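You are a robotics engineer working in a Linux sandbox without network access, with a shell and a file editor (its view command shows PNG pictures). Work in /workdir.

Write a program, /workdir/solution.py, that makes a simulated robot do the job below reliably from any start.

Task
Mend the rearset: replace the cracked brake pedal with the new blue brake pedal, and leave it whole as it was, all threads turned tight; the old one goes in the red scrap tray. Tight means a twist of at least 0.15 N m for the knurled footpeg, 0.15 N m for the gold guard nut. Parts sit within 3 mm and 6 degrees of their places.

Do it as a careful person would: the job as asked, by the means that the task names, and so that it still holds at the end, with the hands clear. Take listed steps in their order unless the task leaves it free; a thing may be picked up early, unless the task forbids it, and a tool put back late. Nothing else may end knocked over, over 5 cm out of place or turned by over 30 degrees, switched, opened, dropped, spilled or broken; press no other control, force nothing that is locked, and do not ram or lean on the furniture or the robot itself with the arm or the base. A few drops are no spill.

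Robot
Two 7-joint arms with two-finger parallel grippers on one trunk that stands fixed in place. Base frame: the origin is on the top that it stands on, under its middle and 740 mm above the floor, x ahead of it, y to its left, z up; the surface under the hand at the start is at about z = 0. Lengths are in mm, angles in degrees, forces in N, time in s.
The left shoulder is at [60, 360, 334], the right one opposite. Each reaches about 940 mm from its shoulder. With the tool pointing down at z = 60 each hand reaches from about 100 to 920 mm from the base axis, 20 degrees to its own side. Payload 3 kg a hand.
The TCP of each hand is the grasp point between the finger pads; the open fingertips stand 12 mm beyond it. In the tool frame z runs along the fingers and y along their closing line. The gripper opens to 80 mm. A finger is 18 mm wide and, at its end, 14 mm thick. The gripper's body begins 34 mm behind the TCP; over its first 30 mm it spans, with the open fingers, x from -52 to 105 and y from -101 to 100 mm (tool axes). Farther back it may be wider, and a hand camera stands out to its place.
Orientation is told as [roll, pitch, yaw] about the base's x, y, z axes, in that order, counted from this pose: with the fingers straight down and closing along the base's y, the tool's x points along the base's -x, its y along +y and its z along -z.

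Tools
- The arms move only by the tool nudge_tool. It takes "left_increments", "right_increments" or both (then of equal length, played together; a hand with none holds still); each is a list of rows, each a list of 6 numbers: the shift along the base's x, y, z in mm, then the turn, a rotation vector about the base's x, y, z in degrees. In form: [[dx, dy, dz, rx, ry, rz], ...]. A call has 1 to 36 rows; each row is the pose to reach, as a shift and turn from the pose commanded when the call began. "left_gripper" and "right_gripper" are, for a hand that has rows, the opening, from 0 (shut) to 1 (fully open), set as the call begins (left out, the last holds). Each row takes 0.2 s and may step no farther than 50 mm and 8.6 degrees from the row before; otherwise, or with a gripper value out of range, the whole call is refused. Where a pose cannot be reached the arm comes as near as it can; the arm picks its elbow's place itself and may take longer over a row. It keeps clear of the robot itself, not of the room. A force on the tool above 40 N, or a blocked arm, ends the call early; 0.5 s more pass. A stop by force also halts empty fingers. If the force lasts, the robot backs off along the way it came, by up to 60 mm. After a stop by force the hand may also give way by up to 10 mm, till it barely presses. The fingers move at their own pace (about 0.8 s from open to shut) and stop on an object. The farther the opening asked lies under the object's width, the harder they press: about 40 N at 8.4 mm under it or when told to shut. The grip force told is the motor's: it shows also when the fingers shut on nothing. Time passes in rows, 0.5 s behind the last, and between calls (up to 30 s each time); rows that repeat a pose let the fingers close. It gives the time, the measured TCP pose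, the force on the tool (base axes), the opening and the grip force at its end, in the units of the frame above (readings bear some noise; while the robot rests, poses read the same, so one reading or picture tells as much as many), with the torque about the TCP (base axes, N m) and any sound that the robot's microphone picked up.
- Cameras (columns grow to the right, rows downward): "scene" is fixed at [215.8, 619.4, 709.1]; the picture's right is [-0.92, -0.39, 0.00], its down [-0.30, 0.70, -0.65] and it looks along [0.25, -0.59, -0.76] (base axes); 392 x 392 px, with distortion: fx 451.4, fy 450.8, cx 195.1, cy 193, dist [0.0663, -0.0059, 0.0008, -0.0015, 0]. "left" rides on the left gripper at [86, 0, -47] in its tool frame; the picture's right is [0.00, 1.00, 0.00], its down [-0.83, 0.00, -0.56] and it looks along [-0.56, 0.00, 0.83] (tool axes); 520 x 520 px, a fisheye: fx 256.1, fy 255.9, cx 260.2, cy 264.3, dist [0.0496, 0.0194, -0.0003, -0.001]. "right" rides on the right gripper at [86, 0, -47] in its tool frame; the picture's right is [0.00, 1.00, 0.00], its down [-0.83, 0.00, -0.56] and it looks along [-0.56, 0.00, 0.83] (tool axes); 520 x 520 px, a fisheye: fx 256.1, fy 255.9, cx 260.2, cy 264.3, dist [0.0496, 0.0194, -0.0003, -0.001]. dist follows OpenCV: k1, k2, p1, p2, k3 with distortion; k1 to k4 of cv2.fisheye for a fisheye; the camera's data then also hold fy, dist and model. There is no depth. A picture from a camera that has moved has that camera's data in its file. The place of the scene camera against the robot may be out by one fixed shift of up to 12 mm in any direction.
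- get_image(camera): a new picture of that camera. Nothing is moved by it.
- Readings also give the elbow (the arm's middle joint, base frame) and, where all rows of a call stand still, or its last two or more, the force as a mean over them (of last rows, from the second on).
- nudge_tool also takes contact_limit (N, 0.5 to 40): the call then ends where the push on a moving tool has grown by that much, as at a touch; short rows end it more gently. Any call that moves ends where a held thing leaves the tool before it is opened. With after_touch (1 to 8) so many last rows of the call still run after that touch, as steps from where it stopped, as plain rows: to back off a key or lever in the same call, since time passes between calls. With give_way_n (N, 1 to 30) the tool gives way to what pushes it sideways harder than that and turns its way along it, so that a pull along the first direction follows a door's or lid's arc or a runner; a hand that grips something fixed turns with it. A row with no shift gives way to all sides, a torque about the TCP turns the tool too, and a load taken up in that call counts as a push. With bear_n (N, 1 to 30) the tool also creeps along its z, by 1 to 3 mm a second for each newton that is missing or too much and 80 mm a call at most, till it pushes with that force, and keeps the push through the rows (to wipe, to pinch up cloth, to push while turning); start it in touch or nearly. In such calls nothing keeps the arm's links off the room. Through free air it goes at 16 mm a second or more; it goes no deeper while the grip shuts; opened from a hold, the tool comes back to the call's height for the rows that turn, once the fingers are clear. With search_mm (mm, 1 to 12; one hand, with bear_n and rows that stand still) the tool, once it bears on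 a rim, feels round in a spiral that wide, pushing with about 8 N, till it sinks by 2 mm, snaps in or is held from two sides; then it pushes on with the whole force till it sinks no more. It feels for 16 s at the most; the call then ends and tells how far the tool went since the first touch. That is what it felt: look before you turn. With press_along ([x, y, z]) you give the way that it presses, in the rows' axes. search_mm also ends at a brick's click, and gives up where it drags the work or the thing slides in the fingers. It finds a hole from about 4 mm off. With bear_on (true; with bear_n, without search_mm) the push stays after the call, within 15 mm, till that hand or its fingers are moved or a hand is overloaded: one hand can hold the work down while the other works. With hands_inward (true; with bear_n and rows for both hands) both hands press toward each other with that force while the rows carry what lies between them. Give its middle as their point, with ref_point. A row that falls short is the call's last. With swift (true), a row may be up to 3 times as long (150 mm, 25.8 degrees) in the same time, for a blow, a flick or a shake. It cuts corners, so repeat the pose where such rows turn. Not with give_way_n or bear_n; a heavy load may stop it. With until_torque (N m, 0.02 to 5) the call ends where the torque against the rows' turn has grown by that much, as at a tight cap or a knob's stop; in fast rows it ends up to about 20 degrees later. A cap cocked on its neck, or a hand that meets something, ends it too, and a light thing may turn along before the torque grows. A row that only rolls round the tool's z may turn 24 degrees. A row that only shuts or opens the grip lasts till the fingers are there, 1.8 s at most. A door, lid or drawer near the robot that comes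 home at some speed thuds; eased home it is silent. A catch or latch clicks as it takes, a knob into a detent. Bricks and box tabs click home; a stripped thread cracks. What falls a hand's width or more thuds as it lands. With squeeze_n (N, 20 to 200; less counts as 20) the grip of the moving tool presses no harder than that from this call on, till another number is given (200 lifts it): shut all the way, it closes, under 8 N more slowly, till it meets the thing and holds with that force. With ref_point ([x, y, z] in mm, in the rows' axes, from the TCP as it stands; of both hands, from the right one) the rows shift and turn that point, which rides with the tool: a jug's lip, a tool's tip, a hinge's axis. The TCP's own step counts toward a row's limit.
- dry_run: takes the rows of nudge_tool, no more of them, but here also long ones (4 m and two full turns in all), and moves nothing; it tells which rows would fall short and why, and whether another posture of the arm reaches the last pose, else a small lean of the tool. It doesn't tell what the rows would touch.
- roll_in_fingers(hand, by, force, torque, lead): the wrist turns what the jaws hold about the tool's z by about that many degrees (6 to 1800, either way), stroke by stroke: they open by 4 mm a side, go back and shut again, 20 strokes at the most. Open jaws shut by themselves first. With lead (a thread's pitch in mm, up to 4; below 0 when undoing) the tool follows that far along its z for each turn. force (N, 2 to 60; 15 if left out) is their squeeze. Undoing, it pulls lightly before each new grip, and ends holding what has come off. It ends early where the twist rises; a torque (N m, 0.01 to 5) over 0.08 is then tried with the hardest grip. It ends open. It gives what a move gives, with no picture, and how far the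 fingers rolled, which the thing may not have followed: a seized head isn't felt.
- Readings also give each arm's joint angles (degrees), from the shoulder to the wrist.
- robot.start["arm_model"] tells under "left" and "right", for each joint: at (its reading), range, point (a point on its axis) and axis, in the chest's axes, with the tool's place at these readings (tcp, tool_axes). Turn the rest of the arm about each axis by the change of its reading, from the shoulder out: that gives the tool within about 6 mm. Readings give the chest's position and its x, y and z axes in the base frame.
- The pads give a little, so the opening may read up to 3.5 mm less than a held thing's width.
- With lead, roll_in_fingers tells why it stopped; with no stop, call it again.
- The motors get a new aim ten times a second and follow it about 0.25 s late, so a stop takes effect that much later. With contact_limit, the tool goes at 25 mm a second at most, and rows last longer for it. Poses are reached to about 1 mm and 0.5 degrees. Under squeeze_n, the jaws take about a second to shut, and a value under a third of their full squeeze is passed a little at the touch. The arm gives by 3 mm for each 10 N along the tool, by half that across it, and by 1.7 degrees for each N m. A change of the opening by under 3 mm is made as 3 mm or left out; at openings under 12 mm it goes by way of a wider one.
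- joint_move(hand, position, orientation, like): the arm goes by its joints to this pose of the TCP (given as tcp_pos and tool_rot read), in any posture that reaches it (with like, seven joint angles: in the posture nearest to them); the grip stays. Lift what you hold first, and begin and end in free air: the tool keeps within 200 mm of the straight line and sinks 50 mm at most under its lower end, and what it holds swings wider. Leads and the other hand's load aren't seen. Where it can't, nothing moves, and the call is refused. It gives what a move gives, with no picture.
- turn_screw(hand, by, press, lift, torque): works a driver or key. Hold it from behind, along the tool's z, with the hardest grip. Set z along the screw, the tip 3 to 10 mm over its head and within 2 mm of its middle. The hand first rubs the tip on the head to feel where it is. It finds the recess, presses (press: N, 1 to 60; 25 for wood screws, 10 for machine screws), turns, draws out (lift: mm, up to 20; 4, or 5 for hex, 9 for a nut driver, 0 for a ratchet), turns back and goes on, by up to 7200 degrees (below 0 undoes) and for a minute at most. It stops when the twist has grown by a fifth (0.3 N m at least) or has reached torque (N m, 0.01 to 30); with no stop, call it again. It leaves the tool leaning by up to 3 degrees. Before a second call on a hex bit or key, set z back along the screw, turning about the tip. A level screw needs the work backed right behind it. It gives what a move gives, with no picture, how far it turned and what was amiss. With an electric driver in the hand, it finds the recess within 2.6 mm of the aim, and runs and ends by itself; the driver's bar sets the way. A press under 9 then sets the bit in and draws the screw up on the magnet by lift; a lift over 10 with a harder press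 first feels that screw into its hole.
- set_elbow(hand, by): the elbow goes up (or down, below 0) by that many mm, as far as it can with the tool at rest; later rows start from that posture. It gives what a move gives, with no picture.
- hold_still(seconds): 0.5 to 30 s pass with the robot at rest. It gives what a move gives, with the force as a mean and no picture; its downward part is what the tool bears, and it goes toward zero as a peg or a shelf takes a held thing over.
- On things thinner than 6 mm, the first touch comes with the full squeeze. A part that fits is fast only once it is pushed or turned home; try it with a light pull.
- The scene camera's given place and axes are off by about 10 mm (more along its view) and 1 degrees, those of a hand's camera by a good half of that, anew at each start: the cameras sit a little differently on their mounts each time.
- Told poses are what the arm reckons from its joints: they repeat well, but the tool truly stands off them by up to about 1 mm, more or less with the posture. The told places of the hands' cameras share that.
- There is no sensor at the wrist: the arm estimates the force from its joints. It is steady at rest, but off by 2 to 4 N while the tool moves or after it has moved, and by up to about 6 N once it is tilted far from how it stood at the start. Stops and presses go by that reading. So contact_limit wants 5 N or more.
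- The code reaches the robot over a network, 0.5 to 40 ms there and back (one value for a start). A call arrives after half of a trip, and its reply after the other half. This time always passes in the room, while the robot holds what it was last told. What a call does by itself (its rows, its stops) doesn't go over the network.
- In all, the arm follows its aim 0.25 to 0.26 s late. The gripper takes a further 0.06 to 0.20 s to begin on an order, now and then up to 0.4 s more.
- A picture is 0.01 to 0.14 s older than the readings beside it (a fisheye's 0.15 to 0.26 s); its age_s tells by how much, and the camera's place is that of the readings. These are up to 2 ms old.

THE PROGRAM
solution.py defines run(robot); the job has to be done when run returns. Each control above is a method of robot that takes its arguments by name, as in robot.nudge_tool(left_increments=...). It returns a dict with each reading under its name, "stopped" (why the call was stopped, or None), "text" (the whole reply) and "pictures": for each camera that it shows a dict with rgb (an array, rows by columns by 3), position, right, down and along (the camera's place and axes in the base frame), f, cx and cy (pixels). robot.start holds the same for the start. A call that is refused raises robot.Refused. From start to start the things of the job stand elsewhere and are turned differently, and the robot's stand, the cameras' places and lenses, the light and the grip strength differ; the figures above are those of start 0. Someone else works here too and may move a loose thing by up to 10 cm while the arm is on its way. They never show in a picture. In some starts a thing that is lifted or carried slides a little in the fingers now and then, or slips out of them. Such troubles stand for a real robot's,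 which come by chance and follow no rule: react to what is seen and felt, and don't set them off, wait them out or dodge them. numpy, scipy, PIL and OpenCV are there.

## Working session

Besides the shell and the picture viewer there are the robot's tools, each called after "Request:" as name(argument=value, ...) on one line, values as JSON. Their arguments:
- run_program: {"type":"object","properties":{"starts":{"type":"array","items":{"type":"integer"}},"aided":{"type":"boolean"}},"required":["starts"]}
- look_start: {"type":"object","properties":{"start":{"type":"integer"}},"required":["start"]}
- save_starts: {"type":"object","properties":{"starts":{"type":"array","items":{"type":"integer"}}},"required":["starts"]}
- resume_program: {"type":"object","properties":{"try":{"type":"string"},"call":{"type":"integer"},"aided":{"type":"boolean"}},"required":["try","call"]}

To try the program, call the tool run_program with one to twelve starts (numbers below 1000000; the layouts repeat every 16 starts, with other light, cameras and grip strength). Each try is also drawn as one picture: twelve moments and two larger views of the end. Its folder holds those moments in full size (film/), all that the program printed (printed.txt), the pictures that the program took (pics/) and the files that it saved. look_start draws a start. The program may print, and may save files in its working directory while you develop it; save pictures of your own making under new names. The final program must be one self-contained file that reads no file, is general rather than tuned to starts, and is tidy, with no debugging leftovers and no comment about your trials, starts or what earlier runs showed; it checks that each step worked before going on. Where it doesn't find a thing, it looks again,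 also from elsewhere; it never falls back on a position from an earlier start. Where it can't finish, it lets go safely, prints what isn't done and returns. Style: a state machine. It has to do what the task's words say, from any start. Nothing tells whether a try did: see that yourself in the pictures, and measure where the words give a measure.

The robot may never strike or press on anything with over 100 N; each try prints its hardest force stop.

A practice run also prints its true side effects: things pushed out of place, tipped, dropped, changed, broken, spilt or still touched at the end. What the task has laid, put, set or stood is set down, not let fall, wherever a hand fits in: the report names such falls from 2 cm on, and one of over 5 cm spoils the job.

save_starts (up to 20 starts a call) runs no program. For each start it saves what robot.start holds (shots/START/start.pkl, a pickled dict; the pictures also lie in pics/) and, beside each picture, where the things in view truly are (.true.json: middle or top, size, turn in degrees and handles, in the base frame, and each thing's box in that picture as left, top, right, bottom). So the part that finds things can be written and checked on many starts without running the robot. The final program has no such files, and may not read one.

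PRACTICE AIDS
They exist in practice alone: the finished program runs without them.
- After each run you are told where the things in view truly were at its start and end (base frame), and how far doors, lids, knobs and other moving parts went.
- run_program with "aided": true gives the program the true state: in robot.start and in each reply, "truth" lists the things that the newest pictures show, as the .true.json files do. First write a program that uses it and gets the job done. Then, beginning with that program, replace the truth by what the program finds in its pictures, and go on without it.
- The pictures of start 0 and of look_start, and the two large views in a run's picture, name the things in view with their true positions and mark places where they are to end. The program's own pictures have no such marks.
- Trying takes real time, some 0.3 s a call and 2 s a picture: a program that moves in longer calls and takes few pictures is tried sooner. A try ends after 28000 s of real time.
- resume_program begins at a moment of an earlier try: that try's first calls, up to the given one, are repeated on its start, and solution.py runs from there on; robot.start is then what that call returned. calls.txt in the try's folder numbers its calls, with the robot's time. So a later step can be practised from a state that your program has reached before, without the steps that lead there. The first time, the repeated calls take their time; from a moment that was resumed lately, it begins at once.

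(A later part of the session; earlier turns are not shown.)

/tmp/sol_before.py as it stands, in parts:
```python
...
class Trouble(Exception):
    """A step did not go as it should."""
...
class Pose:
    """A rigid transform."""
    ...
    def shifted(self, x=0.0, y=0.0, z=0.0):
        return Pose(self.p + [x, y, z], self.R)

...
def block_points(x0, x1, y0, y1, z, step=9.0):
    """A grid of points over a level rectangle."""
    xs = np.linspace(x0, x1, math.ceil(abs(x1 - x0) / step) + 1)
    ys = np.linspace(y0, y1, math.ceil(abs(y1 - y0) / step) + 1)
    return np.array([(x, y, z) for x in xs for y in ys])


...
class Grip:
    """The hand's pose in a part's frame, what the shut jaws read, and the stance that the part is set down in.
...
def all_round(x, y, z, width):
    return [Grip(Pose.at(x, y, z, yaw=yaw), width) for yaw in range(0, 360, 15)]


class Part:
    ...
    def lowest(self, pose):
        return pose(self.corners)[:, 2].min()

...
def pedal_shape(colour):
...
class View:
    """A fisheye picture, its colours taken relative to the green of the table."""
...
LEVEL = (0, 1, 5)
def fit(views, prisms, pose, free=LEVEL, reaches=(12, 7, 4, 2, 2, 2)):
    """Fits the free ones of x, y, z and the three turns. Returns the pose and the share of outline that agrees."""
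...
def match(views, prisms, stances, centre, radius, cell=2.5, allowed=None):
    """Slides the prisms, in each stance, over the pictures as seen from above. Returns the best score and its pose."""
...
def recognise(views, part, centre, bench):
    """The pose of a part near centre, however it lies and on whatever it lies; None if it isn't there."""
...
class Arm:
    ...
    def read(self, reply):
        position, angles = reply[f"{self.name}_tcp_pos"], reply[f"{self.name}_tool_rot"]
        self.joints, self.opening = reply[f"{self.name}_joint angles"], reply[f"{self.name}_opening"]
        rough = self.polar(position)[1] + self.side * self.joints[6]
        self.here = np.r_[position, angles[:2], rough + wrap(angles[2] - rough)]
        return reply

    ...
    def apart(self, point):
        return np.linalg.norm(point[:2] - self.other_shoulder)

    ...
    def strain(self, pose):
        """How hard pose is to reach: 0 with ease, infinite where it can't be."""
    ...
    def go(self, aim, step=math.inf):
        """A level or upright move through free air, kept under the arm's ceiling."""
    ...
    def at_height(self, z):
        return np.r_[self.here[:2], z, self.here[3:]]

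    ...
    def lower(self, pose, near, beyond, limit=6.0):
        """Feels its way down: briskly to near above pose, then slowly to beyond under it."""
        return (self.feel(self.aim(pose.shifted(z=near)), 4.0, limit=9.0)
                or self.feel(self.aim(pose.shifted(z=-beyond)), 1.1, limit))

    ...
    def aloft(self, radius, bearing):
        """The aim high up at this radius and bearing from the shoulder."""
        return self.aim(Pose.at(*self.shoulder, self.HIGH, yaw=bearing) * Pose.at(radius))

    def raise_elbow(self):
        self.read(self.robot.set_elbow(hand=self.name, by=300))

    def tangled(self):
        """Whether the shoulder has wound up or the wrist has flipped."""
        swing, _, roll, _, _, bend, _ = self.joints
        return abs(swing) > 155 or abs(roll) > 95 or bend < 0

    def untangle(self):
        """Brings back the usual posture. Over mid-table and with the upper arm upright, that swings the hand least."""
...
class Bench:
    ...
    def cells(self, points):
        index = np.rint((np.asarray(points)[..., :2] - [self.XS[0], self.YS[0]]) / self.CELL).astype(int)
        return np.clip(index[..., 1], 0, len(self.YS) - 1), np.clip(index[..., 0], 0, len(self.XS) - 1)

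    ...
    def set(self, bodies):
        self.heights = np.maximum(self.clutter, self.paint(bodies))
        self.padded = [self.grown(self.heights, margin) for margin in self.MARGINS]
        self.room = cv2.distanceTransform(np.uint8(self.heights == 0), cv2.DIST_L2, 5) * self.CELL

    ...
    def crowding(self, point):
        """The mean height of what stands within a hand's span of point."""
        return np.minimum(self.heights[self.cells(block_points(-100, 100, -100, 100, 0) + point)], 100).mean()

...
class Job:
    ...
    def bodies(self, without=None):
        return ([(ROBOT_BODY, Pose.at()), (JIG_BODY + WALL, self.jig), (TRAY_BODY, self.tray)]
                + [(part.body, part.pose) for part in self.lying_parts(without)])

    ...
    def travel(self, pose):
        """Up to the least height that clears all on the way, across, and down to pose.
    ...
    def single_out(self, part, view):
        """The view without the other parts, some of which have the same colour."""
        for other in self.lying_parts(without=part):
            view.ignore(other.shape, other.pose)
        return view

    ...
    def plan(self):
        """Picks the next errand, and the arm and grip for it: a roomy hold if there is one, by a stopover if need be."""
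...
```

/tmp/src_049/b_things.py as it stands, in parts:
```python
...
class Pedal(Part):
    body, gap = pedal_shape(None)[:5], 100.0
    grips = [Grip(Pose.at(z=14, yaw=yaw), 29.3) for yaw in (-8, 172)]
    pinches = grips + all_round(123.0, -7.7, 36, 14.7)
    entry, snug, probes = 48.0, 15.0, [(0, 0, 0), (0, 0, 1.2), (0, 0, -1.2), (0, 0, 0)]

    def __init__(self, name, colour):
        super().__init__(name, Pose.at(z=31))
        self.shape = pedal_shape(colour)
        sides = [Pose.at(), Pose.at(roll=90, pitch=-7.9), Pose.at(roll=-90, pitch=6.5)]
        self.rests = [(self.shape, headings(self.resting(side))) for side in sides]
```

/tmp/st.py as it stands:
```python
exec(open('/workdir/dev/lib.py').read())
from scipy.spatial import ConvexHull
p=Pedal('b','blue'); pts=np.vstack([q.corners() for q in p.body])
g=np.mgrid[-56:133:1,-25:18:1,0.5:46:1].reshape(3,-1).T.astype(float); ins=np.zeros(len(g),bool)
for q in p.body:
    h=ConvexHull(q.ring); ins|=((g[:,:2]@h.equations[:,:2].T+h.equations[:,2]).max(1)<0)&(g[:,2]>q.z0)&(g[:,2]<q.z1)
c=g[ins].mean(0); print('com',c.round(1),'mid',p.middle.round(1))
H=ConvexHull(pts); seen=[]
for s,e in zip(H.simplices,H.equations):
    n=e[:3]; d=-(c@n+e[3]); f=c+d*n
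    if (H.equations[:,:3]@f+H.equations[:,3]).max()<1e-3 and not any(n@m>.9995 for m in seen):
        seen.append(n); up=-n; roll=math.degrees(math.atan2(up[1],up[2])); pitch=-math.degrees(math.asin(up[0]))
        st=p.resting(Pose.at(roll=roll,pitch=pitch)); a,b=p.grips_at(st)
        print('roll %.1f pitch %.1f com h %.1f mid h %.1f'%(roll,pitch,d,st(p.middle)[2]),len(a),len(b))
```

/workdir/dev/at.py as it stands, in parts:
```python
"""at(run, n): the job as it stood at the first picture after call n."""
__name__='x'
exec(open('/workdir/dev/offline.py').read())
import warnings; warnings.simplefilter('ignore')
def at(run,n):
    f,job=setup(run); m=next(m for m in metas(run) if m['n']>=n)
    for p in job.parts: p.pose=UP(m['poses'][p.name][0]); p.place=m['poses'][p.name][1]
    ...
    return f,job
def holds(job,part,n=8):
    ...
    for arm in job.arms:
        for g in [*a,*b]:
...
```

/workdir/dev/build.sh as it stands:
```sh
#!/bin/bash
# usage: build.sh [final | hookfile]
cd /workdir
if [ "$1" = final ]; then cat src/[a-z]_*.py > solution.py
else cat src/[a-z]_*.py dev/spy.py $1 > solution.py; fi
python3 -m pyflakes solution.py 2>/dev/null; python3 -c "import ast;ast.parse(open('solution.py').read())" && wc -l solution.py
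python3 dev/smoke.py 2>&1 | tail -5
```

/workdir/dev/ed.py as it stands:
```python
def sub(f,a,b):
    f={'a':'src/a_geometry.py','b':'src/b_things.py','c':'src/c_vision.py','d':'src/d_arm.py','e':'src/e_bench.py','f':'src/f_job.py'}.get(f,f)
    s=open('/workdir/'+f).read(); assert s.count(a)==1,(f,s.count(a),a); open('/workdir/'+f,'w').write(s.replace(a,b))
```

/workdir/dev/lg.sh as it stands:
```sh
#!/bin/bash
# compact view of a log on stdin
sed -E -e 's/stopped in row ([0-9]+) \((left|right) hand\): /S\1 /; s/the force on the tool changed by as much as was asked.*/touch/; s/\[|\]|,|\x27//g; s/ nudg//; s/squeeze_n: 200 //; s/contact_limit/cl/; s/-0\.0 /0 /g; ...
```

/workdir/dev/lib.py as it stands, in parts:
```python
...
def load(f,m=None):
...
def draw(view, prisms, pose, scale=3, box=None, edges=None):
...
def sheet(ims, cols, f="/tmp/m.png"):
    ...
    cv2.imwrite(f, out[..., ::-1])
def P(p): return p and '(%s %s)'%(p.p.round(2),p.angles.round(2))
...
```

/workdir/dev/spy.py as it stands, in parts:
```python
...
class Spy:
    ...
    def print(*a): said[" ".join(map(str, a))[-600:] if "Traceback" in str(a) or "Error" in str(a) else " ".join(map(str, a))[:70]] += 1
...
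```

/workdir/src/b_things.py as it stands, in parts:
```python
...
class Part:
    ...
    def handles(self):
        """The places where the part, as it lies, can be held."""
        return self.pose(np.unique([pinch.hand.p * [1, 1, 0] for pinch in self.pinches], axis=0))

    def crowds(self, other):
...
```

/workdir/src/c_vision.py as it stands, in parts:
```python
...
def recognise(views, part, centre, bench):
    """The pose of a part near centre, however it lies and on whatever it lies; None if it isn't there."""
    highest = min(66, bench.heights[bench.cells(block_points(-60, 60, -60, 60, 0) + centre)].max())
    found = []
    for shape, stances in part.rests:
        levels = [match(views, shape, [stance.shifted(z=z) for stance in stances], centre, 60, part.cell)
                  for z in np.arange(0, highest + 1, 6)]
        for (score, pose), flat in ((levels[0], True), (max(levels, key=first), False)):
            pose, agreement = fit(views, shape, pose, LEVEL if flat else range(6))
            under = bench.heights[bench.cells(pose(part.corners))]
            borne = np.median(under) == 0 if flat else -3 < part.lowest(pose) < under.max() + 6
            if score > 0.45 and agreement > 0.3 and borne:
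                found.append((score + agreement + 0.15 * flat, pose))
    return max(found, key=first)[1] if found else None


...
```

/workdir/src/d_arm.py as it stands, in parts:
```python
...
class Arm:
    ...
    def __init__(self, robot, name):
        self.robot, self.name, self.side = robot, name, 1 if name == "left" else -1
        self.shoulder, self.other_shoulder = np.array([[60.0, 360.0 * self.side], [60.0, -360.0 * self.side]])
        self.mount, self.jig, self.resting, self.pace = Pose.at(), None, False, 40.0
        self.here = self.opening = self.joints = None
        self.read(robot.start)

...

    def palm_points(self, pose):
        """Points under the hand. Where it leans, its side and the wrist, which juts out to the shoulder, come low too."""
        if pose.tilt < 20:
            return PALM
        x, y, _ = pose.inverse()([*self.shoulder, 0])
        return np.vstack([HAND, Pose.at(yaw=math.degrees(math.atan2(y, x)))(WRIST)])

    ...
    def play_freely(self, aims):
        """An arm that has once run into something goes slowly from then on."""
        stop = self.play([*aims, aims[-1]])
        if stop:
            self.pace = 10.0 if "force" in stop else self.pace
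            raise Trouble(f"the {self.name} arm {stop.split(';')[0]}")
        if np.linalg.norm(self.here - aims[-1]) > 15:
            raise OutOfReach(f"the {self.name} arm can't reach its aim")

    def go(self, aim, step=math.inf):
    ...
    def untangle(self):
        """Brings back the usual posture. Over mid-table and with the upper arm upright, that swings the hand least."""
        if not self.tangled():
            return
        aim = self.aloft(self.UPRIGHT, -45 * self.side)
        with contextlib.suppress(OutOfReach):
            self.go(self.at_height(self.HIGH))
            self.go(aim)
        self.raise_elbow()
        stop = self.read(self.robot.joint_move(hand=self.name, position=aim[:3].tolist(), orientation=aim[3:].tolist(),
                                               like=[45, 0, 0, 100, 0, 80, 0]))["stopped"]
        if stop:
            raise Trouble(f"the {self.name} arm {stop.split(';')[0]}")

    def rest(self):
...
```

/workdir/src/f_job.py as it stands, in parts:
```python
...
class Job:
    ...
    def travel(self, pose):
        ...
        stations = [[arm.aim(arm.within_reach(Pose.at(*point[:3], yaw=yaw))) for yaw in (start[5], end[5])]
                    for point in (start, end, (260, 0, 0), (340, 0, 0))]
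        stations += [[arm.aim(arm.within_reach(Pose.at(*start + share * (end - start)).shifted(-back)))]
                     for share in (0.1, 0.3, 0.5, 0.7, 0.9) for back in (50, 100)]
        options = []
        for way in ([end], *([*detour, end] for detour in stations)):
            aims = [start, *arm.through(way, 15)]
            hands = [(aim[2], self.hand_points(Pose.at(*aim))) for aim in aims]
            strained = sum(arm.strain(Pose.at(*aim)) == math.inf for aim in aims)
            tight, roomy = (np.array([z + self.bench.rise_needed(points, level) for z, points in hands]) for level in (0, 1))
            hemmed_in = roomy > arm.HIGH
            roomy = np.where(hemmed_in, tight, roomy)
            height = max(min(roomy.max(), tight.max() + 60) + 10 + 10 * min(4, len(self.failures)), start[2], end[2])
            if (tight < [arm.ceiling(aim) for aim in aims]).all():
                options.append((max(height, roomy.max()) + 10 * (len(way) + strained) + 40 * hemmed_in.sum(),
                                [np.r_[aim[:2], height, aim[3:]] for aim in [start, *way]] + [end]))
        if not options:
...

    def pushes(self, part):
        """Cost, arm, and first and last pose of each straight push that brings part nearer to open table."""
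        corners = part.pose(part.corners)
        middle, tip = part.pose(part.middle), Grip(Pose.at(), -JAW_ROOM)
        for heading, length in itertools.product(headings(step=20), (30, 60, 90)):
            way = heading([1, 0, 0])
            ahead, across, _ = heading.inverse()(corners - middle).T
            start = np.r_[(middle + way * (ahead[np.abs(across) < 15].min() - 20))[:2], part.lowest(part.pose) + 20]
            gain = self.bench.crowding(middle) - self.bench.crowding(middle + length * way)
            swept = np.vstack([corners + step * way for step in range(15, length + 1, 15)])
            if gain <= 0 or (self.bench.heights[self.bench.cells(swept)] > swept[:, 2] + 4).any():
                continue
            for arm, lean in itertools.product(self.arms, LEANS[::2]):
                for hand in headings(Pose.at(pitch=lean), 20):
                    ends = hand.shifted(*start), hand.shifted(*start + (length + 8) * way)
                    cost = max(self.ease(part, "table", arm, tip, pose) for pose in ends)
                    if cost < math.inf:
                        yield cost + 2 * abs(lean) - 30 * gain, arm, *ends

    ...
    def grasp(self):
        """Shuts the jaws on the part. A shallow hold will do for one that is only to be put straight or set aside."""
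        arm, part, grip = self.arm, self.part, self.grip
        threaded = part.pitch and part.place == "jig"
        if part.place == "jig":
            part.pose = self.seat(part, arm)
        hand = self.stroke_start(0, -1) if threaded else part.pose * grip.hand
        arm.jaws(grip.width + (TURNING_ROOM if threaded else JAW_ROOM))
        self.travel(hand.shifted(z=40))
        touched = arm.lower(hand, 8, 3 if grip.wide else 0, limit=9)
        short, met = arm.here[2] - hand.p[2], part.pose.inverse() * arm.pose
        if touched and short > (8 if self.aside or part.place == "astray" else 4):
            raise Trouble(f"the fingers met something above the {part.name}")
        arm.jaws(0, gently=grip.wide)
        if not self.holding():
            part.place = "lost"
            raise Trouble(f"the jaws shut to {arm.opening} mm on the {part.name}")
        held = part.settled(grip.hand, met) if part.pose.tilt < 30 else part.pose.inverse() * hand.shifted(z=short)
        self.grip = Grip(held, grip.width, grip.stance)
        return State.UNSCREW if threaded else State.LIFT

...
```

```bash
cd /workdir && cat dev/lib.py; sed -n '1,/^def match/p' src/c_vision.py; cat runs/050_start113/pics/344_right.json | tr -d ' \n' | cut -c1-700
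```

```text
import pickle,time,glob,os,sys
exec(''.join(open(f).read() for f in sorted(glob.glob('/workdir/src/[a-z]_*.py'))))
np.set_printoptions(suppress=True,linewidth=200)
def load(f,m=None):
    d=pickle.load(open(f,'rb')); v=View(d['pic'],m or Pose.at()); v.d=d; v.rgb=d['pic']['rgb']; return v
def draw(view, prisms, pose, scale=3, box=None, edges=None):
    im = cv2.resize(view.rgb, None, fx=scale, fy=scale, interpolation=cv2.INTER_CUBIC); allp = []
    for pr in prisms:
        uv = view.project(pose(pr.silhouette(pose.inverse()(view.camera.p))[0])); allp.append(uv)
        for p in (uv + 0.5) * scale - 0.5: cv2.circle(im, tuple(np.round(p).astype(int).tolist()), 0 if scale<3 else 1, (255, 255, 0), -1)
    if edges is not None:
        for p in (edges + 0.5) * scale - 0.5: cv2.circle(im, tuple(np.round(p).astype(int).tolist()), 0, (0, 255, 255), -1)
    if box:
        a = np.vstack(allp); c = np.clip((a.min(0) + a.max(0)) / 2, box / 2, 520 - box / 2); x, y = ((c - box / 2) * scale).astype(int)
        im = im[y:y + int(box * scale), x:x + int(box * scale)]
    return im[::-1, ::-1]
def sheet(ims, cols, f="/tmp/m.png"):
    h = max(i.shape[0] for i in ims); w = max(i.shape[1] for i in ims)
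    out = np.zeros((h * ((len(ims) + cols - 1) // cols), w * cols, 3), np.uint8)
    for k, i in enumerate(ims): out[k // cols * h:k // cols * h + i.shape[0], k % cols * w:k % cols * w + i.shape[1]] = i
    cv2.imwrite(f, out[..., ::-1])
def P(p): return p and '(%s %s)'%(p.p.round(2),p.angles.round(2))
def UP(v): return None if v is None else Pose.at(*v)
def metas(run):
    M=pickle.load(open(f'/workdir/runs/{run}/meta.pkl','rb'))
    fs=sorted((f for f in glob.glob(f'/workdir/runs/{run}/pics/*.png') if not os.path.basename(f).startswith('000')),key=lambda f:int(os.path.basename(f).split('_')[0]))
    for m,f in zip(M,fs[-len(M):]): m['file']=f
    return M
def mview(run,m,mount=None):
    rgb=cv2.imread(m['file'])[...,::-1].copy()
    v=View(dict(m['pic'],rgb=rgb),mount or UP(m['mount'])); v.rgb=rgb; v.m=m; return v
def cal(run):
    out={}
    for l in open(f'/workdir/runs/{run}/log.txt'):
        if l.startswith('   cal'):
            n=l.split()[1]; a,b=eval(l[l.index('['):].replace('] [','],[')); out[n]=(UP(a),UP(b))
    return out
# ---------------------------------------------------------------------------- seeing

def camera_pose(picture):
    left, _, right = np.linalg.svd(np.array([picture["right"], picture["down"], picture["along"]], float).T)
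    return Pose(picture["position"], left @ right)


class View:
    """A fisheye picture, its colours taken relative to the green of the table."""

    def __init__(self, picture, mount):
        self.told = camera_pose(picture)
        self.camera = self.told * mount
        self.focal = np.array([picture["f"], picture["fy"]])
        self.centre = np.array([picture["cx"], picture["cy"]])
        self.lens = picture["dist"]
        image = cv2.GaussianBlur(np.asarray(picture["rgb"], np.float32), (0, 0), 0.7)
        r, g, b = image.transpose(2, 0, 1)
        green = (2 * g - r - b > 0.22 * g) & (g > 0.98 * np.maximum(r, b)) & (np.minimum(r, b) > 0.6 * g) & (g > 50)
        table = np.median(image[green], 0) if green.sum() > 2000 else [112, 135, 115]
        self.image = image / np.float32(table)
        r, g, b = self.image.transpose(2, 0, 1)
        light = (r + g + b + 0.05) / 3
        u, v = (r - g) / (3 * light), (b - g) / (3 * light)
        self.classes = {
            "table": ramp(u + v, 0.07, 0.04) * ramp(np.abs(u - v), 0.09, 0.06) * ramp(light, 0.3, 0.4),
            "gold": ramp(v, 0.02, -0.18) * ramp(u, 0.0, 0.06),
            "blue": ramp(v - u, 0.14, 0.42),
            "navy": ramp(v, 0.02, 0.10) * ramp(u, 0.12, 0.07) * ramp(light, 0.95, 0.75),
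            "grey": ramp(u + v, 0.02, 0.09) * ramp(np.abs(u - v), 0.12, 0.08) * ramp(light, 0.5, 0.7),
            "red": ramp(u, 0.10, 0.30) * ramp(v, -0.1, -0.05),
            "rust": ramp(u, 0.08, 0.18) * ramp(u + 6 * v, 0.48, 0.38) * ramp(v, -0.1, -0.05),
            "black": ramp(light, 0.75, 0.45) * ramp(u - v, 0.2, 0.12) * ramp(v - u, 0.07, 0.02),
            "steel": ramp(light, 0.4, 0.9),
        }

    def stretch(self, angle):
        return 1 + sum(k * angle ** (2 * i + 2) for i, k in enumerate(self.lens))

    def project(self, points, camera=None):
        camera = camera or self.camera
        q = (np.asarray(points, float) - camera.p) @ camera.R
        off = np.hypot(q[..., 0], q[..., 1]) + 1e-9
        angle = np.arctan2(off, q[..., 2])
        return q[..., :2] * (angle * self.stretch(angle) / off)[..., None] * self.focal + self.centre

    def shows(self, pixels, rim=4):
        size = np.array(self.image.shape[1::-1]) - 1
        return (((pixels > rim) & (pixels < size - rim)).all(-1)
                & (np.linalg.norm(pixels - self.centre, axis=-1) < 1.14 * self.focal[0] - rim))

    @staticmethod
    def sample(image, pixels):
        pixels = pixels.astype(np.float32)
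        return cv2.remap(image, pixels[..., 0], pixels[..., 1], cv2.INTER_LINEAR)

    def ignore(self, prisms, pose):
        """Wipes a known thing from the class maps."""
        for prism in prisms:
            if prism.colour:
                hull = cv2.convexHull(np.int32(np.rint(self.project(pose(prism.corners())))))
                cv2.fillConvexPoly(self.classes[prism.colour], hull, 0)
                cv2.polylines(self.classes[prism.colour], [hull], True, 0, thickness=9)

    def from_above(self, colour, xs, ys, z):
        """The class map on a level grid: rows along y, columns along x."""
        x, y = np.meshgrid(xs, ys)
        pixels = self.project(np.stack([x, y, np.full(x.shape, z)], -1))
        return self.sample(self.classes[colour], pixels) * self.shows(pixels)

    def edges(self, prisms, pose, reach, fine):
        """Looks for the outline within reach pixels of where pose puts it.

        Returns the model's points, the normals in the picture, the pixels found, and how many
        points were in view.
        """
        eye = pose.inverse()(self.camera.p)
        hulls = [cv2.convexHull(np.float32(self.project(pose(prism.corners())))) for prism in prisms]
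        found, in_view = [(np.zeros((0, 3)), np.zeros((0, 2)), np.zeros((0, 2)))], 0
        for prism in prisms:
            points, tangents, outward = prism.silhouette(eye, fine)
            if not len(points) or not (fine or prism.colour):
                continue
            pixels = self.project(pose(points))
            along = self.project(pose(points + 0.1 * tangents)) - pixels
            normals = np.c_[along[:, 1], -along[:, 0]] / (np.linalg.norm(along, axis=1)[:, None] + 1e-9)
            normals *= np.sign((normals * (self.project(pose(points + 0.1 * outward)) - pixels)).sum(1))[:, None]
            good = self.shows(pixels)
            for other, hull in zip(prisms, hulls):
                if other is not prism and prism.colour and other.colour == prism.colour:
                    good &= [cv2.pointPolygonTest(hull, pixel, True) < 0.5 for pixel in pixels.tolist()]
            in_view += good.sum()
            if prism.colour:
                offsets = np.arange(-reach - 3, reach + 3.1, 0.5)
                profile = self.sample(self.classes[prism.colour], pixels[:, None] + offsets[:, None] * normals[:, None])
                windows = np.lib.stride_tricks.sliding_window_view(profile, 13, axis=1)
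                fall = windows[..., :6].mean(2) - windows[..., 7:].mean(2)
                best = (fall * (1 - 0.15 * np.abs(offsets[6:-6]) / reach)).argmax(1)
                pixels = pixels + offsets[6:-6][best, None] * normals
                good &= fall[np.arange(len(best)), best] > 0.4
            offsets = np.arange(-3, 3.1, 0.5)
            for _ in range(3):
                profile = self.sample(self.image, pixels[:, None] + offsets[:, None] * normals[:, None])
                contrast = profile[:, 1:4].mean(1) - profile[:, -4:-1].mean(1)
                fall = np.einsum("ijk,ik->ij", profile[:, :-1] - profile[:, 1:], contrast)
                weights = np.maximum(fall, 0) ** 2 * np.hanning(14)[1:-1]
                pixels = pixels + (weights @ (offsets[:-1] + 0.25) / (weights.sum(1) + 1e-12))[:, None] * normals
            good &= self.shows(pixels) & (np.linalg.norm(contrast, axis=1) > 0.15)
            found.append((points[good], normals[good], pixels[good]))
        return (*(np.concatenate(column) for column in zip(*found)), in_view)

    def misfit(self, edges, pose, camera=None):
        points, normals, pixels, _ = edges
        return ((pixels - self.project(pose(points), camera)) * normals).sum(1)


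LEVEL = (0, 1, 5)


def fit(views, prisms, pose, free=LEVEL, reaches=(12, 7, 4, 2, 2, 2)):
    """Fits the free ones of x, y, z and the three turns. Returns the pose and the share of outline that agrees."""
    def step(values):
        full = np.zeros(6)
        full[list(free)] = values
        return pose.moved(full)

    def misfits(values):
        trial = step(values)
        return np.concatenate([view.misfit(found, trial) for view, found in zip(views, edges)] + [0.1 * values])

    for reach in reaches:
        edges = [view.edges(prisms, pose, reach, fine=reach <= 2) for view in views]
        result = least_squares(misfits, np.zeros(len(free)), loss="cauchy", f_scale=max(0.4, reach / 5))
        pose = step(result.x)
    agreeing = (np.abs(result.fun[:-len(free)]) < 1.0).sum()
    return pose, agreeing / max(20, sum(found[3] for found in edges))


def match(views, prisms, stances, centre, radius, cell=2.5, allowed=None):
{"position":[204.5,99.1,165.0],"right":[-0.0122,-0.9999,-0.0013],"down":[-0.8248,0.0094,0.5652],"along":[-0.5653,0.008,-0.8249],"f":256.1,"cx":260.2,"cy":264.3,"fy":255.9,"dist":[0.0496,0.0194,-0.0003,-0.001],"model":"fisheye","age_s":0.241}
```

```bash
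cd /workdir && cat > dev/r113.py <<'EOF'
exec(open('/workdir/dev/at.py').read())
import json
f,job=at('051_start113',273); arm=job.arms[0]; old=job.old; old.place='lost'; job.bench.set(job.bodies())
def V(n):
    b='/workdir/runs/050_start113/pics/%03d_right'%n; d=json.load(open(b+'.json')); rgb=cv2.imread(b+'.png')[...,::-1].copy()
    v=View(dict(d,rgb=rgb),arm.mount); v.rgb=rgb; return job.single_out(old,v)
EOF
cat > /tmp/t.py <<'EOF'
exec(open('/workdir/dev/r113.py').read())
ims=[]
for a,b in ((315,320),(344,348),(353,360),(396,403),(417,423),(442,448)):
    views=[V(a),V(b)]; centre=np.array([190,95,0.]) if a<440 else np.array([130,150,0.]); print(a,views[0].camera.p.round(),views[1].camera.p.round())
    highest = min(66, job.bench.heights[job.bench.cells(block_points(-60, 60, -60, 60, 0) + centre)].max())
    for shape,stances in old.rests:
        levels=[match(views,shape,[s.shifted(z=z) for s in stances],centre,60,old.cell) for z in np.arange(0,highest+1,6)]
        for (score,pose),flat in ((levels[0],True),(max(levels,key=first),False)):
            pose,ag=fit(views,shape,pose,LEVEL if flat else range(6))
            if ag>.25: print('   ',flat,round(score,2),round(ag,2),P(pose),round(old.lowest(pose),1))
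    p=recognise(views,old,centre,job.bench); print('  ->',P(p))
    ims+= [draw(v,old.shape,p or Pose.at(),1) for v in views[:1]]
sheet(ims,3)
EOF
python3 /tmp/t.py
```

```text
315 [ 428. -286.  127.] [283. 249. 324.]
  -> None
344 [200. 100. 172.] [128.  55. 173.]
    True 0.78 0.4 ([183.46  89.36  15.  ] [  90.    -7.9 -162.6]) 0.0
    False 0.78 0.75 ([179.83  88.08  26.97] [  93.81    5.9  -163.69]) -3.2
    True 0.64 0.36 ([179.96 101.35  14.99] [ -90.      6.5  -162.84]) 0.0
    False 0.64 0.49 ([173.44  98.11  21.29] [ -87.82   27.31 -162.67]) -37.0
  -> ([183.46  89.36  15.  ] [  90.    -7.9 -162.6])
353 [121.  52. 164.] [191.  98. 164.]
    False 0.51 0.34 ([200.45  92.75  41.22] [  78.32    5.44 -161.54]) 12.8
    True 0.78 0.37 ([185.47  89.95  15.  ] [  90.     -7.9  -162.25]) 0.0
    False 0.78 0.76 ([180.67  88.02  26.11] [  93.33    5.85 -163.66]) -3.9
    True 0.64 0.36 ([181.79 102.09  14.99] [ -90.      6.5  -162.79]) 0.0
    False 0.64 0.53 ([176.76  99.05  24.22] [ -86.37   26.12 -162.44]) -31.7
  -> ([185.47  89.95  15.  ] [  90.     -7.9  -162.25])
396 [196. 100. 164.] [125.  54. 165.]
    True 0.77 0.42 ([184.28  89.76  15.  ] [  90.     -7.9  -162.25]) 0.0
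    False 0.77 0.78 ([179.2   87.67  28.8 ] [  94.26    5.45 -163.77]) -0.9
    True 0.64 0.38 ([180.69 101.71  14.99] [ -90.     6.5 -162.7]) 0.0
    False 0.64 0.54 ([172.55  97.72  24.75] [ -85.93   29.08 -162.11]) -37.0
  -> ([179.2   87.67  28.8 ] [  94.26    5.45 -163.77])
417 [121.  55. 164.] [191. 101. 164.]
    False 0.51 0.42 ([198.06  92.07  39.5 ] [  80.31    5.31 -161.8 ]) 11.0
    True 0.77 0.42 ([185.15  89.81  15.  ] [  90.    -7.9 -162.4]) 0.0
    False 0.77 0.79 ([177.82  87.19  29.98] [  94.83    5.33 -163.88]) 0.3
    True 0.64 0.38 ([181.68 101.9   14.99] [ -90.      6.5  -163.06]) 0.0
    False 0.64 0.49 ([172.95  97.84  25.26] [ -85.32   28.82 -161.95]) -36.0
  -> ([177.82  87.19  29.98] [  94.83    5.33 -163.88])
442 [116.  50. 165.] [185.  97. 164.]
    True 0.6 0.29 ([133.47 144.89   0.  ] [ 0.    0.   47.73]) 0.0
    True 0.59 0.5 ([146.96 136.12  15.  ] [  90.     -7.9  -146.39]) -0.0
    False 0.59 0.8 ([146.56 140.32  18.86] [ 115.     -6.39 -151.07]) -0.5
    True 0.51 0.5 ([ 91.72 100.99  14.99] [-90.     6.5   26.46]) -0.0
  -> ([146.56 140.32  18.86] [ 115.     -6.39 -151.07])
```

```bash
cd /workdir && python3 - <<'EOF'
exec(open('dev/ed.py').read())
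sub('b','''    body, gap = pedal_shape(None)[:5], 100.0
''','''    body, gap, tipping = pedal_shape(None)[:5], 100.0, 40.0
''')
sub('b','''    pinches = grips + all_round(123.0, -7.7, 36, 14.7)
''','''    pinches = (grips + all_round(123.0, -7.7, 36, 14.7)
               + [Grip(Pose.at(64, -15.4, 6, roll=roll), 14.5, cost=40) for roll in range(0, 360, 30)]
               + [Grip(Pose.at(x, y, 6, roll=roll), 13.0) for x, y in ((0, 0), (30, -8), (95, -11)) for roll in (90, -90)])
''')
sub('b','''        sides = [Pose.at(), Pose.at(roll=90, pitch=-7.9), Pose.at(roll=-90, pitch=6.5)]
''','''        sides = [Pose.at(roll=roll, pitch=pitch) for roll, pitch in ((0, 0), (90, -7.9), (-90, 6.5), (116, -6.2))]
''')
sub('c','''            borne = np.median(under) == 0 if flat else -3 < part.lowest(pose) < under.max() + 6
            if score > 0.45 and agreement > 0.3 and borne:
                found.append((score + agreement + 0.15 * flat, pose))
''','''            borne = np.median(under) == 0 if flat else -3 * part.cell < part.lowest(pose) < under.max() + 6
            if score > 0.45 and agreement > 0.3 and borne:
                found.append((score + agreement + 0.15 * flat, pose.shifted(z=max(0, -part.lowest(pose)))))
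''')
sub('d','''        """Brings back the usual posture. Over mid-table and with the upper arm upright, that swings the hand least."""
        if not self.tangled():
            return
        aim = self.aloft(self.UPRIGHT, -45 * self.side)
        with contextlib.suppress(OutOfReach):
            self.go(self.at_height(self.HIGH))
            self.go(aim)
        self.raise_elbow()
        stop = self.read(self.robot.joint_move(hand=self.name, position=aim[:3].tolist(), orientation=aim[3:].tolist(),
                                               like=[45, 0, 0, 100, 0, 80, 0]))["stopped"]
        if stop:
            raise Trouble(f"the {self.name} arm {stop.split(';')[0]}")
''','''        """Brings back the usual posture over mid-table, as far as that can be done.

        An upper arm that leans back unwinds as the elbow rises. Else the arm goes by its joints,
        which swings the hand least with the upper arm upright.
        """
        for radius in (self.DRAWN_IN, self.DRAWN_IN, self.UPRIGHT):
            aim = self.aloft(radius, -45 * self.side)
            if self.tangled() and (self.joints[1] < 0 or radius == self.UPRIGHT):
                with contextlib.suppress(OutOfReach):
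                    self.go(self.at_height(self.HIGH))
                    self.go(aim)
                self.raise_elbow()
        if self.tangled():
            with contextlib.suppress(self.robot.Refused):
                stop = self.read(self.robot.joint_move(hand=self.name, position=aim[:3].tolist(), orientation=aim[3:].tolist(),
                                                       like=[45, 0, 0, 100, 0, 80, 0]))["stopped"]
                if stop:
                    raise Trouble(f"the {self.name} arm {stop.split(';')[0]}")
''')
sub('f','''        self.travel(hand.shifted(z=40))
        touched = arm.lower(hand, 8, 3 if grip.wide else 0, limit=9)
''','''        self.travel(hand.shifted(z=40))
        if arm.tangled():
            arm.untangle()
            self.travel(hand.shifted(z=40))
        touched = arm.lower(hand, 8, 3 if grip.wide else 0, limit=9)
''')
sub('f','''    def pushes(self, part):
''','''    def awkwardness(self, point):
        """How hard it is for a hand to get at point: by what stands round it, and by how near it is to the robot."""
        nearness = max(0, 220 - point[0], *(300 - arm.apart(point) for arm in self.arms))
        return self.bench.crowding(point) + 0.3 * nearness

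    def pushes(self, part):
''')
sub('f','''gain = self.bench.crowding(middle) - self.bench.crowding(middle + length * way)''','''gain = self.awkwardness(middle) - self.awkwardness(middle + length * way)''')
EOF
python3 /tmp/st.py; grep -n "tipping\|handles\|pinches" src/[cdef]*.py; cat > /tmp/t.py <<'EOF'
exec(open('/workdir/dev/r113.py').read())
for a,b in ((344,348),(353,360),(442,448),(496,502)):
    old.place='lost'; job.bench.set(job.bodies())
    for c in ([200,100,0.],[230,80,0.]) if a<440 else ([130,150,0.],):
        t=time.time(); p=recognise([V(a),V(b)],old,np.array(c),job.bench); print(a,'->',P(p),round(time.time()-t,1))
    old.pose,old.place=p,'astray'; job.errands=[(old,'tray')]; t=time.time(); s=job.plan(); print('  ',s,job.arm.name,job.aside,P(old.pose*job.grip.hand),job.grip.width,round(time.time()-t,1))
EOF
python3 /tmp/t.py
grep -h "joint_move\| join " runs/0[345]*/log.txt | wc -l; grep -h -B4 " join " runs/0[345]*/log.txt | grep -o " j \[[^]]*\]\|^--" | tr -d '\n' | sed 's/--/\n/g' | head -20
```

```text
com [39.5 -5.2  8.3] mid [38.4 -4.2 22.7]
roll 116.2 pitch -6.2 com h 15.5 mid h 10.0 10 50
roll -90.0 pitch 6.5 com h 15.7 mid h 14.8 6 84
roll 90.0 pitch -7.8 com h 15.2 mid h 16.1 38 75
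roll -0.0 pitch 0.0 com h 8.3 mid h 22.7 2 298
src/f_job.py:197:        busy += [(point, max(part.gap, other.gap)) for other in self.loose_parts(part) for point in other.handles()]
344 -> ([179.83  88.08  30.14] [  93.81    5.9  -163.69]) 4.9
344 -> ([179.83  88.08  30.14] [  93.81    5.9  -163.69]) 5.0
   State.SIGHT right False ([178.19  93.84  29.74] [-3.79  0.   15.91]) 13.0 0.1
353 -> ([180.67  88.02  30.  ] [  93.33    5.85 -163.66]) 4.9
353 -> ([180.67  88.02  30.  ] [  93.33    5.85 -163.66]) 5.3
   State.SIGHT right False ([179.02  93.78  29.65] [-3.32  0.   16.  ]) 13.0 0.0
442 -> ([146.57 140.28  19.58] [ 116.     -6.2  -151.19]) 2.2
   State.SIGHT right False ([ 89.92 107.57  15.57] [  -3.98    0.   -151.62]) 14.5 0.1
496 -> ([120.5  166.61  19.58] [ 116.     -6.2  -138.24]) 2.0
   State.SIGHT right False ([ 72.61 122.04  15.57] [  -3.98    0.   -138.67]) 14.5 0.0
89
 j [-34, -20, -1, 125, 0, 74, 0]
 j [-34, -20, -1, 125, 0, 74, 0]
 j [-96, -63, 142, 78, 55, 35, -29] j [-90, -48, 131, 79, 45, 50, -22] j [-95, -22, 93, 102, 26, 68, -16] j [-92, -31, 47, 124, 22, 79, -19] j [-35, -20, 0, 125, 0, 74, 0]
 j [10, -46, 34, 138, 24, 84, -66] j [-50, -20, 13, 125, 5, 75, -4] j [-35, -20, 0, 125, 0, 74, 0]
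 j [-74, 28, 120, 165, -41, 38, 114] j [-78, 52, 147, 140, -25, 87, 112] j [-115, 76, 125, 119, -59, 111, 49] j [-78, 34, 82, 96, -52, 134, 48] j [-4, -22, -27, 125, -10, 76, 9] j [32, -25, 21, 128, 9, 75, 49] j [32, -21, 23, 140, 10, 61, 49] j [-78, 34, 82, 96, -52, 134, 48]
 j [-62, 41, 123, 138, -36, 70, 82] j [-62, 42, 130, 127, -31, 84, 80] j [-118, 71, 123, 119, -56, 108, 47] j [-34, -20, -1, 125, 0, 75, 0]
 j [-23, -20, -10, 125, -4, 75, 3] j [13, -29, 36, 127, 17, 78, 41] j [14, -26, 40, 140, 18, 62, 41] j [-34, -20, -1, 125, 0, 75, 0]
 j [-81, -60, 122, 92, 57, 61, 25] j [-81, -43, 106, 70, 41, 94, 34] j [-90, -28, 60, 116, 24, 80, -10] j [-92, -31, 47, 124, 22, 79, -19] j [-34, -20, -1, 125, 0, 75, 0]
 j [-34, -20, -1, 125, 0, 75, 0]
 j [-44, 21, 108, 149, -30, 43, 0] j [-49, 28, 116, 146, -32, 52, 2] j [-54, 38, 134, 128, -26, 82, 2] j [-129, 57, 122, 121, -46, 95, 38] j [-34, -20, 0, 125, 0, 75, 0]
 j [-20, -36, 71, 116, 34, 80, -17] j [-70, -24, 37, 124, 15, 77, -12] j [-73, -24, 32, 124, 12, 76, -10] j [-34, -20, -1, 125, 0, 74, 0]
 j [-68, -37, 108, 78, 34, 89, -1] j [-84, -26, 62, 115, 24, 79, -14] j [-91, -30, 46, 124, 22, 79, -19] j [-34, -20, -1, 125, 0, 74, 0]
 j [-64, -42, 110, 87, 40, 79, -2] j [-85, -28, 70, 111, 26, 80, -14] j [-93, -32, 47, 124, 23, 79, -20] j [-34, -20, -1, 125, 0, 75, 0]
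 j [-65, 46, 132, 129, -33, 86, -101] j [-126, 41, 127, 125, -32, 84, -4] j [-145, 39, 126, 123, -31, 84, 27] j [-34, -20, -1, 125, 0, 75, 1]
 j [-69, -35, 108, 79, 33, 89, -3] j [-84, -27, 59, 116, 23, 79, -16] j [-90, -30, 45, 124, 22, 79, -19] j [-34, -20, -1, 125, 0, 75, 0]
 j [-69, -2, 113, 103, 2, 76, -98] j [-142, 34, 127, 122, -27, 82, 15] j [-146, 40, 126, 124, -31, 83, 27] j [-34, -20, -1, 125, 0, 75, 0]
 j [-26, -20, -8, 125, -3, 75, 2] j [10, -30, 38, 128, 18, 78, 40] j [10, -27, 43, 139, 20, 63, 40] j [-34, -19, -1, 125, 0, 74, 0]
 j [-67, -41, 103, 77, 39, 92, -3] j [-90, -31, 64, 115, 28, 82, -18] j [-96, -34, 49, 124, 26, 80, -22] j [-34, -20, -1, 125, 0, 74, 0]
 j [-68, 48, 131, 129, -34, 87, -104] j [-128, 41, 128, 125, -31, 84, -5] j [-146, 39, 126, 123, -30, 83, 26] j [-35, -20, 0, 125, 0, 75, 0]
 j [-57, 36, 142, 131, -22, 80, -76] j [-124, 40, 128, 125, -31, 83, 6] j [-143, 41, 125, 123, -32, 85, 28] j [-34, -19, -1, 125, 0, 75, 0]
```

```bash
cd /workdir && python3 - <<'EOF'
exec(open('dev/ed.py').read())
sub('b','''        """The places where the part, as it lies, can be held."""
        return self.pose(np.unique([pinch.hand.p * [1, 1, 0] for pinch in self.pinches], axis=0))
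''','''        """The outermost places where the part, as it lies, can be held."""
        places = [tuple(pinch.hand.p * [1, 1, 0]) for pinch in self.pinches]
        return self.pose(sorted({min(places), max(places)}))
''')
EOF
python3 dev/mkresume.py 051_start113 273 110 && cat >> dev/h_resume.py <<'EOF'
    job.old.place, job.old.pose, job.part, job.grip = "lost", Pose.at(240, 70, yaw=-110), job.old, job.old.grips[0]; job.arms[1].resting = True
EOF
dev/build.sh dev/h_resume.py
```

```text
1634 solution.py
smoke ok
```

Request:
resume_program(try="050_start113", call=287, aided=true)

```text
start 113: the program ran to its end; ended at 680 s after 67 calls; force stops 0; side effects: rs pedal is still touched; picture: runs/053_start113/film.png
truly, at the start (base frame, mm): blue brake pedal middle [152.0, -222.0, 23.0], turned 4.0 degrees; heel guard middle [262.0, 86.0, 64.0], turned -98.0 degrees; knurled footpeg middle [228.0, 39.0, 87.0], turned -98.0 degrees; gold guard nut middle [284.0, 106.0, 66.0], turned -98.0 degrees; gold guard nut middle [283.0, 56.0, 66.0], turned -98.0 degrees; cracked brake pedal middle [219.0, 1.0, 53.0], turned -98.0 degrees; red scrap tray top [320.0, 269.0, 4.0], turned -98.0 degrees; rearset leaflet middle [584.0, 71.0, 133.0], turned -96.0 degrees; red scrap tray middle [320.0, 269.0, 15.0], turned -98.0 degrees; awning degreaser can middle [685.0, 461.0, 107.0], turned -98.0 degrees; steel drip pan middle [511.0, 485.0, 10.0], turned -98.0 degrees
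truly, at the end (base frame, mm): blue brake pedal middle [153.0, -222.0, 35.0], turned 3.0 degrees; heel guard middle [462.0, -297.0, 10.0], turned -150.0 degrees; knurled footpeg middle [381.0, -130.0, 40.0], turned -44.0 degrees; gold guard nut middle [381.0, 51.0, 8.0], turned -67.0 degrees; gold guard nut middle [380.0, 111.0, 8.0], turned -52.0 degrees; cracked brake pedal middle [321.0, 267.0, 20.0], turned 172.0 degrees; red scrap tray top [320.0, 269.0, 4.0], turned -98.0 degrees; steel drip pan middle [381.0, -466.0, 10.0], turned -98.0 degrees; awning copper paste tin middle [435.0, -479.0, 34.0], turned -98.0 degrees; awning silicone spray can middle [555.0, -490.0, 107.0], turned -98.0 degrees; rearset leaflet middle [584.0, 71.0, 133.0], turned -96.0 degrees
carry: left arm stopped in row 4 (left hand): held thing left  | dev stop
```

Request:
resume_program(try="050_start113", call=413, aided=true)

```text
start 113: the program ran to its end; ended at 887 s after 104 calls; force stops 0; side effects: none; picture: runs/054_start113/film.png
truly, at the start (base frame, mm): blue brake pedal middle [152.0, -222.0, 23.0], turned 4.0 degrees; heel guard middle [262.0, 86.0, 64.0], turned -98.0 degrees; knurled footpeg middle [228.0, 39.0, 87.0], turned -98.0 degrees; gold guard nut middle [284.0, 106.0, 66.0], turned -98.0 degrees; gold guard nut middle [283.0, 56.0, 66.0], turned -98.0 degrees; cracked brake pedal middle [219.0, 1.0, 53.0], turned -98.0 degrees; red scrap tray top [320.0, 269.0, 4.0], turned -98.0 degrees; rearset leaflet middle [584.0, 71.0, 133.0], turned -96.0 degrees; red scrap tray middle [320.0, 269.0, 15.0], turned -98.0 degrees; awning degreaser can middle [685.0, 461.0, 107.0], turned -98.0 degrees; steel drip pan middle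 [511.0, 485.0, 10.0], turned -98.0 degrees
truly, at the end (base frame, mm): blue brake pedal middle [152.0, -222.0, 23.0], turned 4.0 degrees; heel guard middle [462.0, -297.0, 10.0], turned -150.0 degrees; knurled footpeg middle [381.0, -130.0, 40.0], turned -44.0 degrees; gold guard nut middle [381.0, 51.0, 8.0], turned -67.0 degrees; gold guard nut middle [380.0, 111.0, 8.0], turned -52.0 degrees; cracked brake pedal middle [79.0, 155.0, 10.0], turned -138.0 degrees; red scrap tray top [320.0, 269.0, 4.0], turned -98.0 degrees; red scrap tray middle [320.0, 269.0, 15.0], turned -98.0 degrees; rearset leaflet middle [584.0, 71.0, 133.0], turned -96.0 degrees; awning degreaser can middle [685.0, 461.0, 107.0], turned -98.0 degrees
grasp: right arm can't reach its aim x7 | grasp: right arm falls short of its aim x2 | dev stop
```

```bash
cd /workdir && awk '/^GRASP/{f=1} f{print; if (c++>42) exit}' runs/054_start113/log.txt | grep -v "^      T\|PIC\|^SIGHT" | dev/lg.sh 290; echo ======; awk '/^LIFT blue/{f=1} f{print}' runs/053_start113/log.txt | grep -E "^[A-Z]|=| T " | dev/lg.sh 130
```

```text
GRASP cracked pedal t=802
 19 803 R 1x0 0 0 0 0 0 {gripper: 0.41} -> 281.5 275.8 179.6 0.1 0.2 167.5 F -0.6 -0.3 -1.1 op 32 j 50 34 24 97 -16 53 -87 
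 20 804 R 4x-77.2 -88.5 0 0.1 0.2 11.8 -> 204.8 187.6 179.8 0 0 179.4 F -0.9 0 0 op 32 j 45 17 31 123 -13 43 -95 
 21 805 R 8x-131.6 -66 -0.2 3.8 1.4 41.7 -> 189.7 182.8 179.6 -0.4 0 -176.4 F 1.6 0.6 -0.1 op 32 j 45 16 32 125 -13 41 -98 {right hand out of reach approached as f: row 1 (row 1: the arm would meet the other arm; short by 7 mm and 2 degrees)}
TROUBLE the right arm cant reach its aim
RECOVER cracked pedal t=805
 22 806 R 2x0 0 0.4 0 0 0 -> 189.7 182.9 179.6 -0.4 -0.1 -176.5 F 1.4 0.7 -0.1 op 32 j 45 16 32 125 -13 42 -98 
SEARCH cracked pedal t=806
 = right cracked pedal astray pose 120.88 166.94 19.58 116 -6.2 -138.17 grip 64.59 -10.53 3.62 -119.85 -3.1 -5.39 goal None None cpu 2.3
PLAN cracked pedal t=809
 = right cracked pedal astray pose 120.88 166.94 19.58 116 -6.2 -138.17 grip 64.59 -10.53 3.62 -119.85 -3.1 -5.39 goal None None cpu 0
 27 812 R 5x89.6 82.7 0.4 -0.4 -0.1 0 -> 279.6 265.4 180.3 0 0 -176.5 F -0.4 -0.3 0 op 32 j 47 32 28 100 -18 52 -102 
 = right cracked pedal astray pose 120.88 166.94 19.58 116 -6.2 -138.17 grip 64.59 -10.53 3.62 -119.85 -3.1 -5.39 goal None None cpu 0.2
GRASP cracked pedal t=813
 30 815 R 4x-68.3 -71.9 -0.2 0 0 -2.3 -> 210.8 193.1 180.3 0 0 -178.8 F 0 0.6 -2.1 op 32 j 44 19 32 121 -14 44 -97 
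 31 815 R 7x-137.7 -70.8 -0.3 3.8 1.5 40.2 -> 194.1 187.1 180.2 -0.4 0.4 -174.2 F 0.9 0.7 -0.7 op 32 j 44 17 33 124 -14 42 -100 {right hand out of reach approached as f: row 1 (row 1: the arm would meet the other arm; short by 9 mm and 2 degrees)}
TROUBLE the right arm cant reach its aim
RECOVER cracked pedal t=815
 32 816 R 2x0 0 -0.2 0 0 0 -> 194.2 187.1 180 -0.4 0.3 -174.3 F 0.6 0.7 -0.8 op 32 j 44 17 33 124 -14 42 -100 
SEARCH cracked pedal t=816
 = right cracked pedal astray pose 120.85 167.04 19.58 116 -6.2 -138.18 grip 64.59 -10.53 3.62 -119.85 -3.1 -5.39 goal None None cpu 2.2
PLAN cracked pedal t=819
 = right cracked pedal astray pose 120.85 167.04 19.58 116 -6.2 -138.18 grip 64.8 -8.82 2.79 -118.29 -10.42 -18.58 goal None None cpu 0
 37 822 R 4x85.4 76.3 0 -0.4 0.3 0 -> 279.4 263.2 179.9 -0.2 -0.2 -174.3 F -1.4 -0.1 -0.6 op 32 j 47 32 27 101 -17 52 -104 
 = right cracked pedal astray pose 120.85 167.04 19.58 116 -6.2 -138.18 grip 64.8 -8.82 2.79 -118.29 -10.42 -18.58 goal None None cpu 0.2
GRASP cracked pedal t=823
 40 824 R 4x-81.9 -81.1 0 -0.3 -0.2 6.6 -> 197.8 182.2 179.5 0.3 -0.2 -168 F 0.5 0.7 -1 op 32 j 43 17 33 124 -13 43 -107 
 41 825 R 8x-124.8 -59.8 0.4 10.7 -11.8 28.7 -> 197.8 182.4 179.5 0.4 -0.3 -168 F 0.4 0.7 -1 op 32 j 43 17 33 124 -13 43 -107 {right hand out of reach approached as f: row 1 (row 1: the arm would meet the other arm; short by 21 mm and 5 degrees)}
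======
LIFT blue pedal t=644
 T blue 152 -221 35 4 tilt 0 12 58 inhand -78.3 4.7 -34.3 0.1
CARRY blue pedal t=646
TROUBLE the left arm S4 the held thing left the tool
 T blue 153 -222 23 4 tilt 0 0 46 inhand -49.3 3. -139.4 0.2
RECOVER blue pedal t=647
 T blue 153 -222 23 4 tilt 0 0 46 inhand -39.7 2.7 -173.4 0.1
PLAN blue pedal t=649
 = left blue pedal lost pose 113.13 -219.82 0 0 0 3.61 grip 123 -7.7 36.4 0.2 14.9 0.21 aside goal 340 -270 0 0 0 135 table cpu 0
SEARCH blue pedal t=649
 = left blue pedal table pose 114.74 -220.22 0 0 0 3.47 grip 123 -7.7 36.4 0.2 14.9 0.21 aside goal 340 -270 0 0 0 135 table cpu 5
 T blue 153 -222 23 4 tilt 0 0 46 inhand 1.5 67.9 -87. -178.9
PLAN blue pedal t=661
 = left blue pedal table pose 114.74 -220.22 0 0 0 3.47 grip 123 -7.7 36 0 -20 -150 aside goal 340 -270 0 0 0 135 table cpu 0.1
SIGHT blue pedal t=661
 = left blue pedal table pose 115.79 -220.23 0 0 0 3.58 grip 123 -7.7 36 0 -20 -150 aside goal 340 -270 0 0 0 135 table cpu 0.3
 T blue 153 -222 23 4 tilt 0 0 46 inhand 67.5 -45.5 -77.2 146.7
GRASP blue pedal t=670
 = left blue pedal table pose 115.79 -220.23 0 0 0 3.58 grip 123 -7.7 36.2 -0.1 -20 -149.58 aside goal 340 -270 0 0 0 135 table cp
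 T blue 153 -222 23 3 tilt 0 0 46 inhand 63.3 -46.6 -36.8 149
LIFT blue pedal t=678
 T blue 153 -222 35 3 tilt 0 12 58 inhand 63.5 -46.2 -36.7 149
```

```bash
cd /workdir && python3 - <<'EOF'
exec(open('dev/ed.py').read())
sub('d','''        self.mount, self.jig, self.resting, self.pace = Pose.at(), None, False, 40.0
''','''        self.mount, self.jig, self.resting, self.pace, self.snags = Pose.at(), None, False, 40.0, []
''')
sub('d','''    def palm_points(self, pose):
''','''    def hindrance(self, aim):
        """What speaks against passing aim: that it seems out of reach, and each time the arm was held up near it."""
        return (self.strain(Pose.at(*aim)) == math.inf) + sum(np.linalg.norm(aim[:2] - snag) < 45 for snag in self.snags)

    def palm_points(self, pose):
''')
sub('d','''        if np.linalg.norm(self.here - aims[-1]) > 15:
            raise''','''        if np.linalg.norm(self.here - aims[-1]) > 15:
            self.snags.append(self.here[:2])
            raise''')
sub('f','''strained = sum(arm.strain(Pose.at(*aim)) == math.inf for aim in aims)''','''strained = sum(arm.hindrance(aim) for aim in aims)''')
EOF
dev/build.sh dev/h_resume.py
```

```text
1639 solution.py
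smoke ok
```

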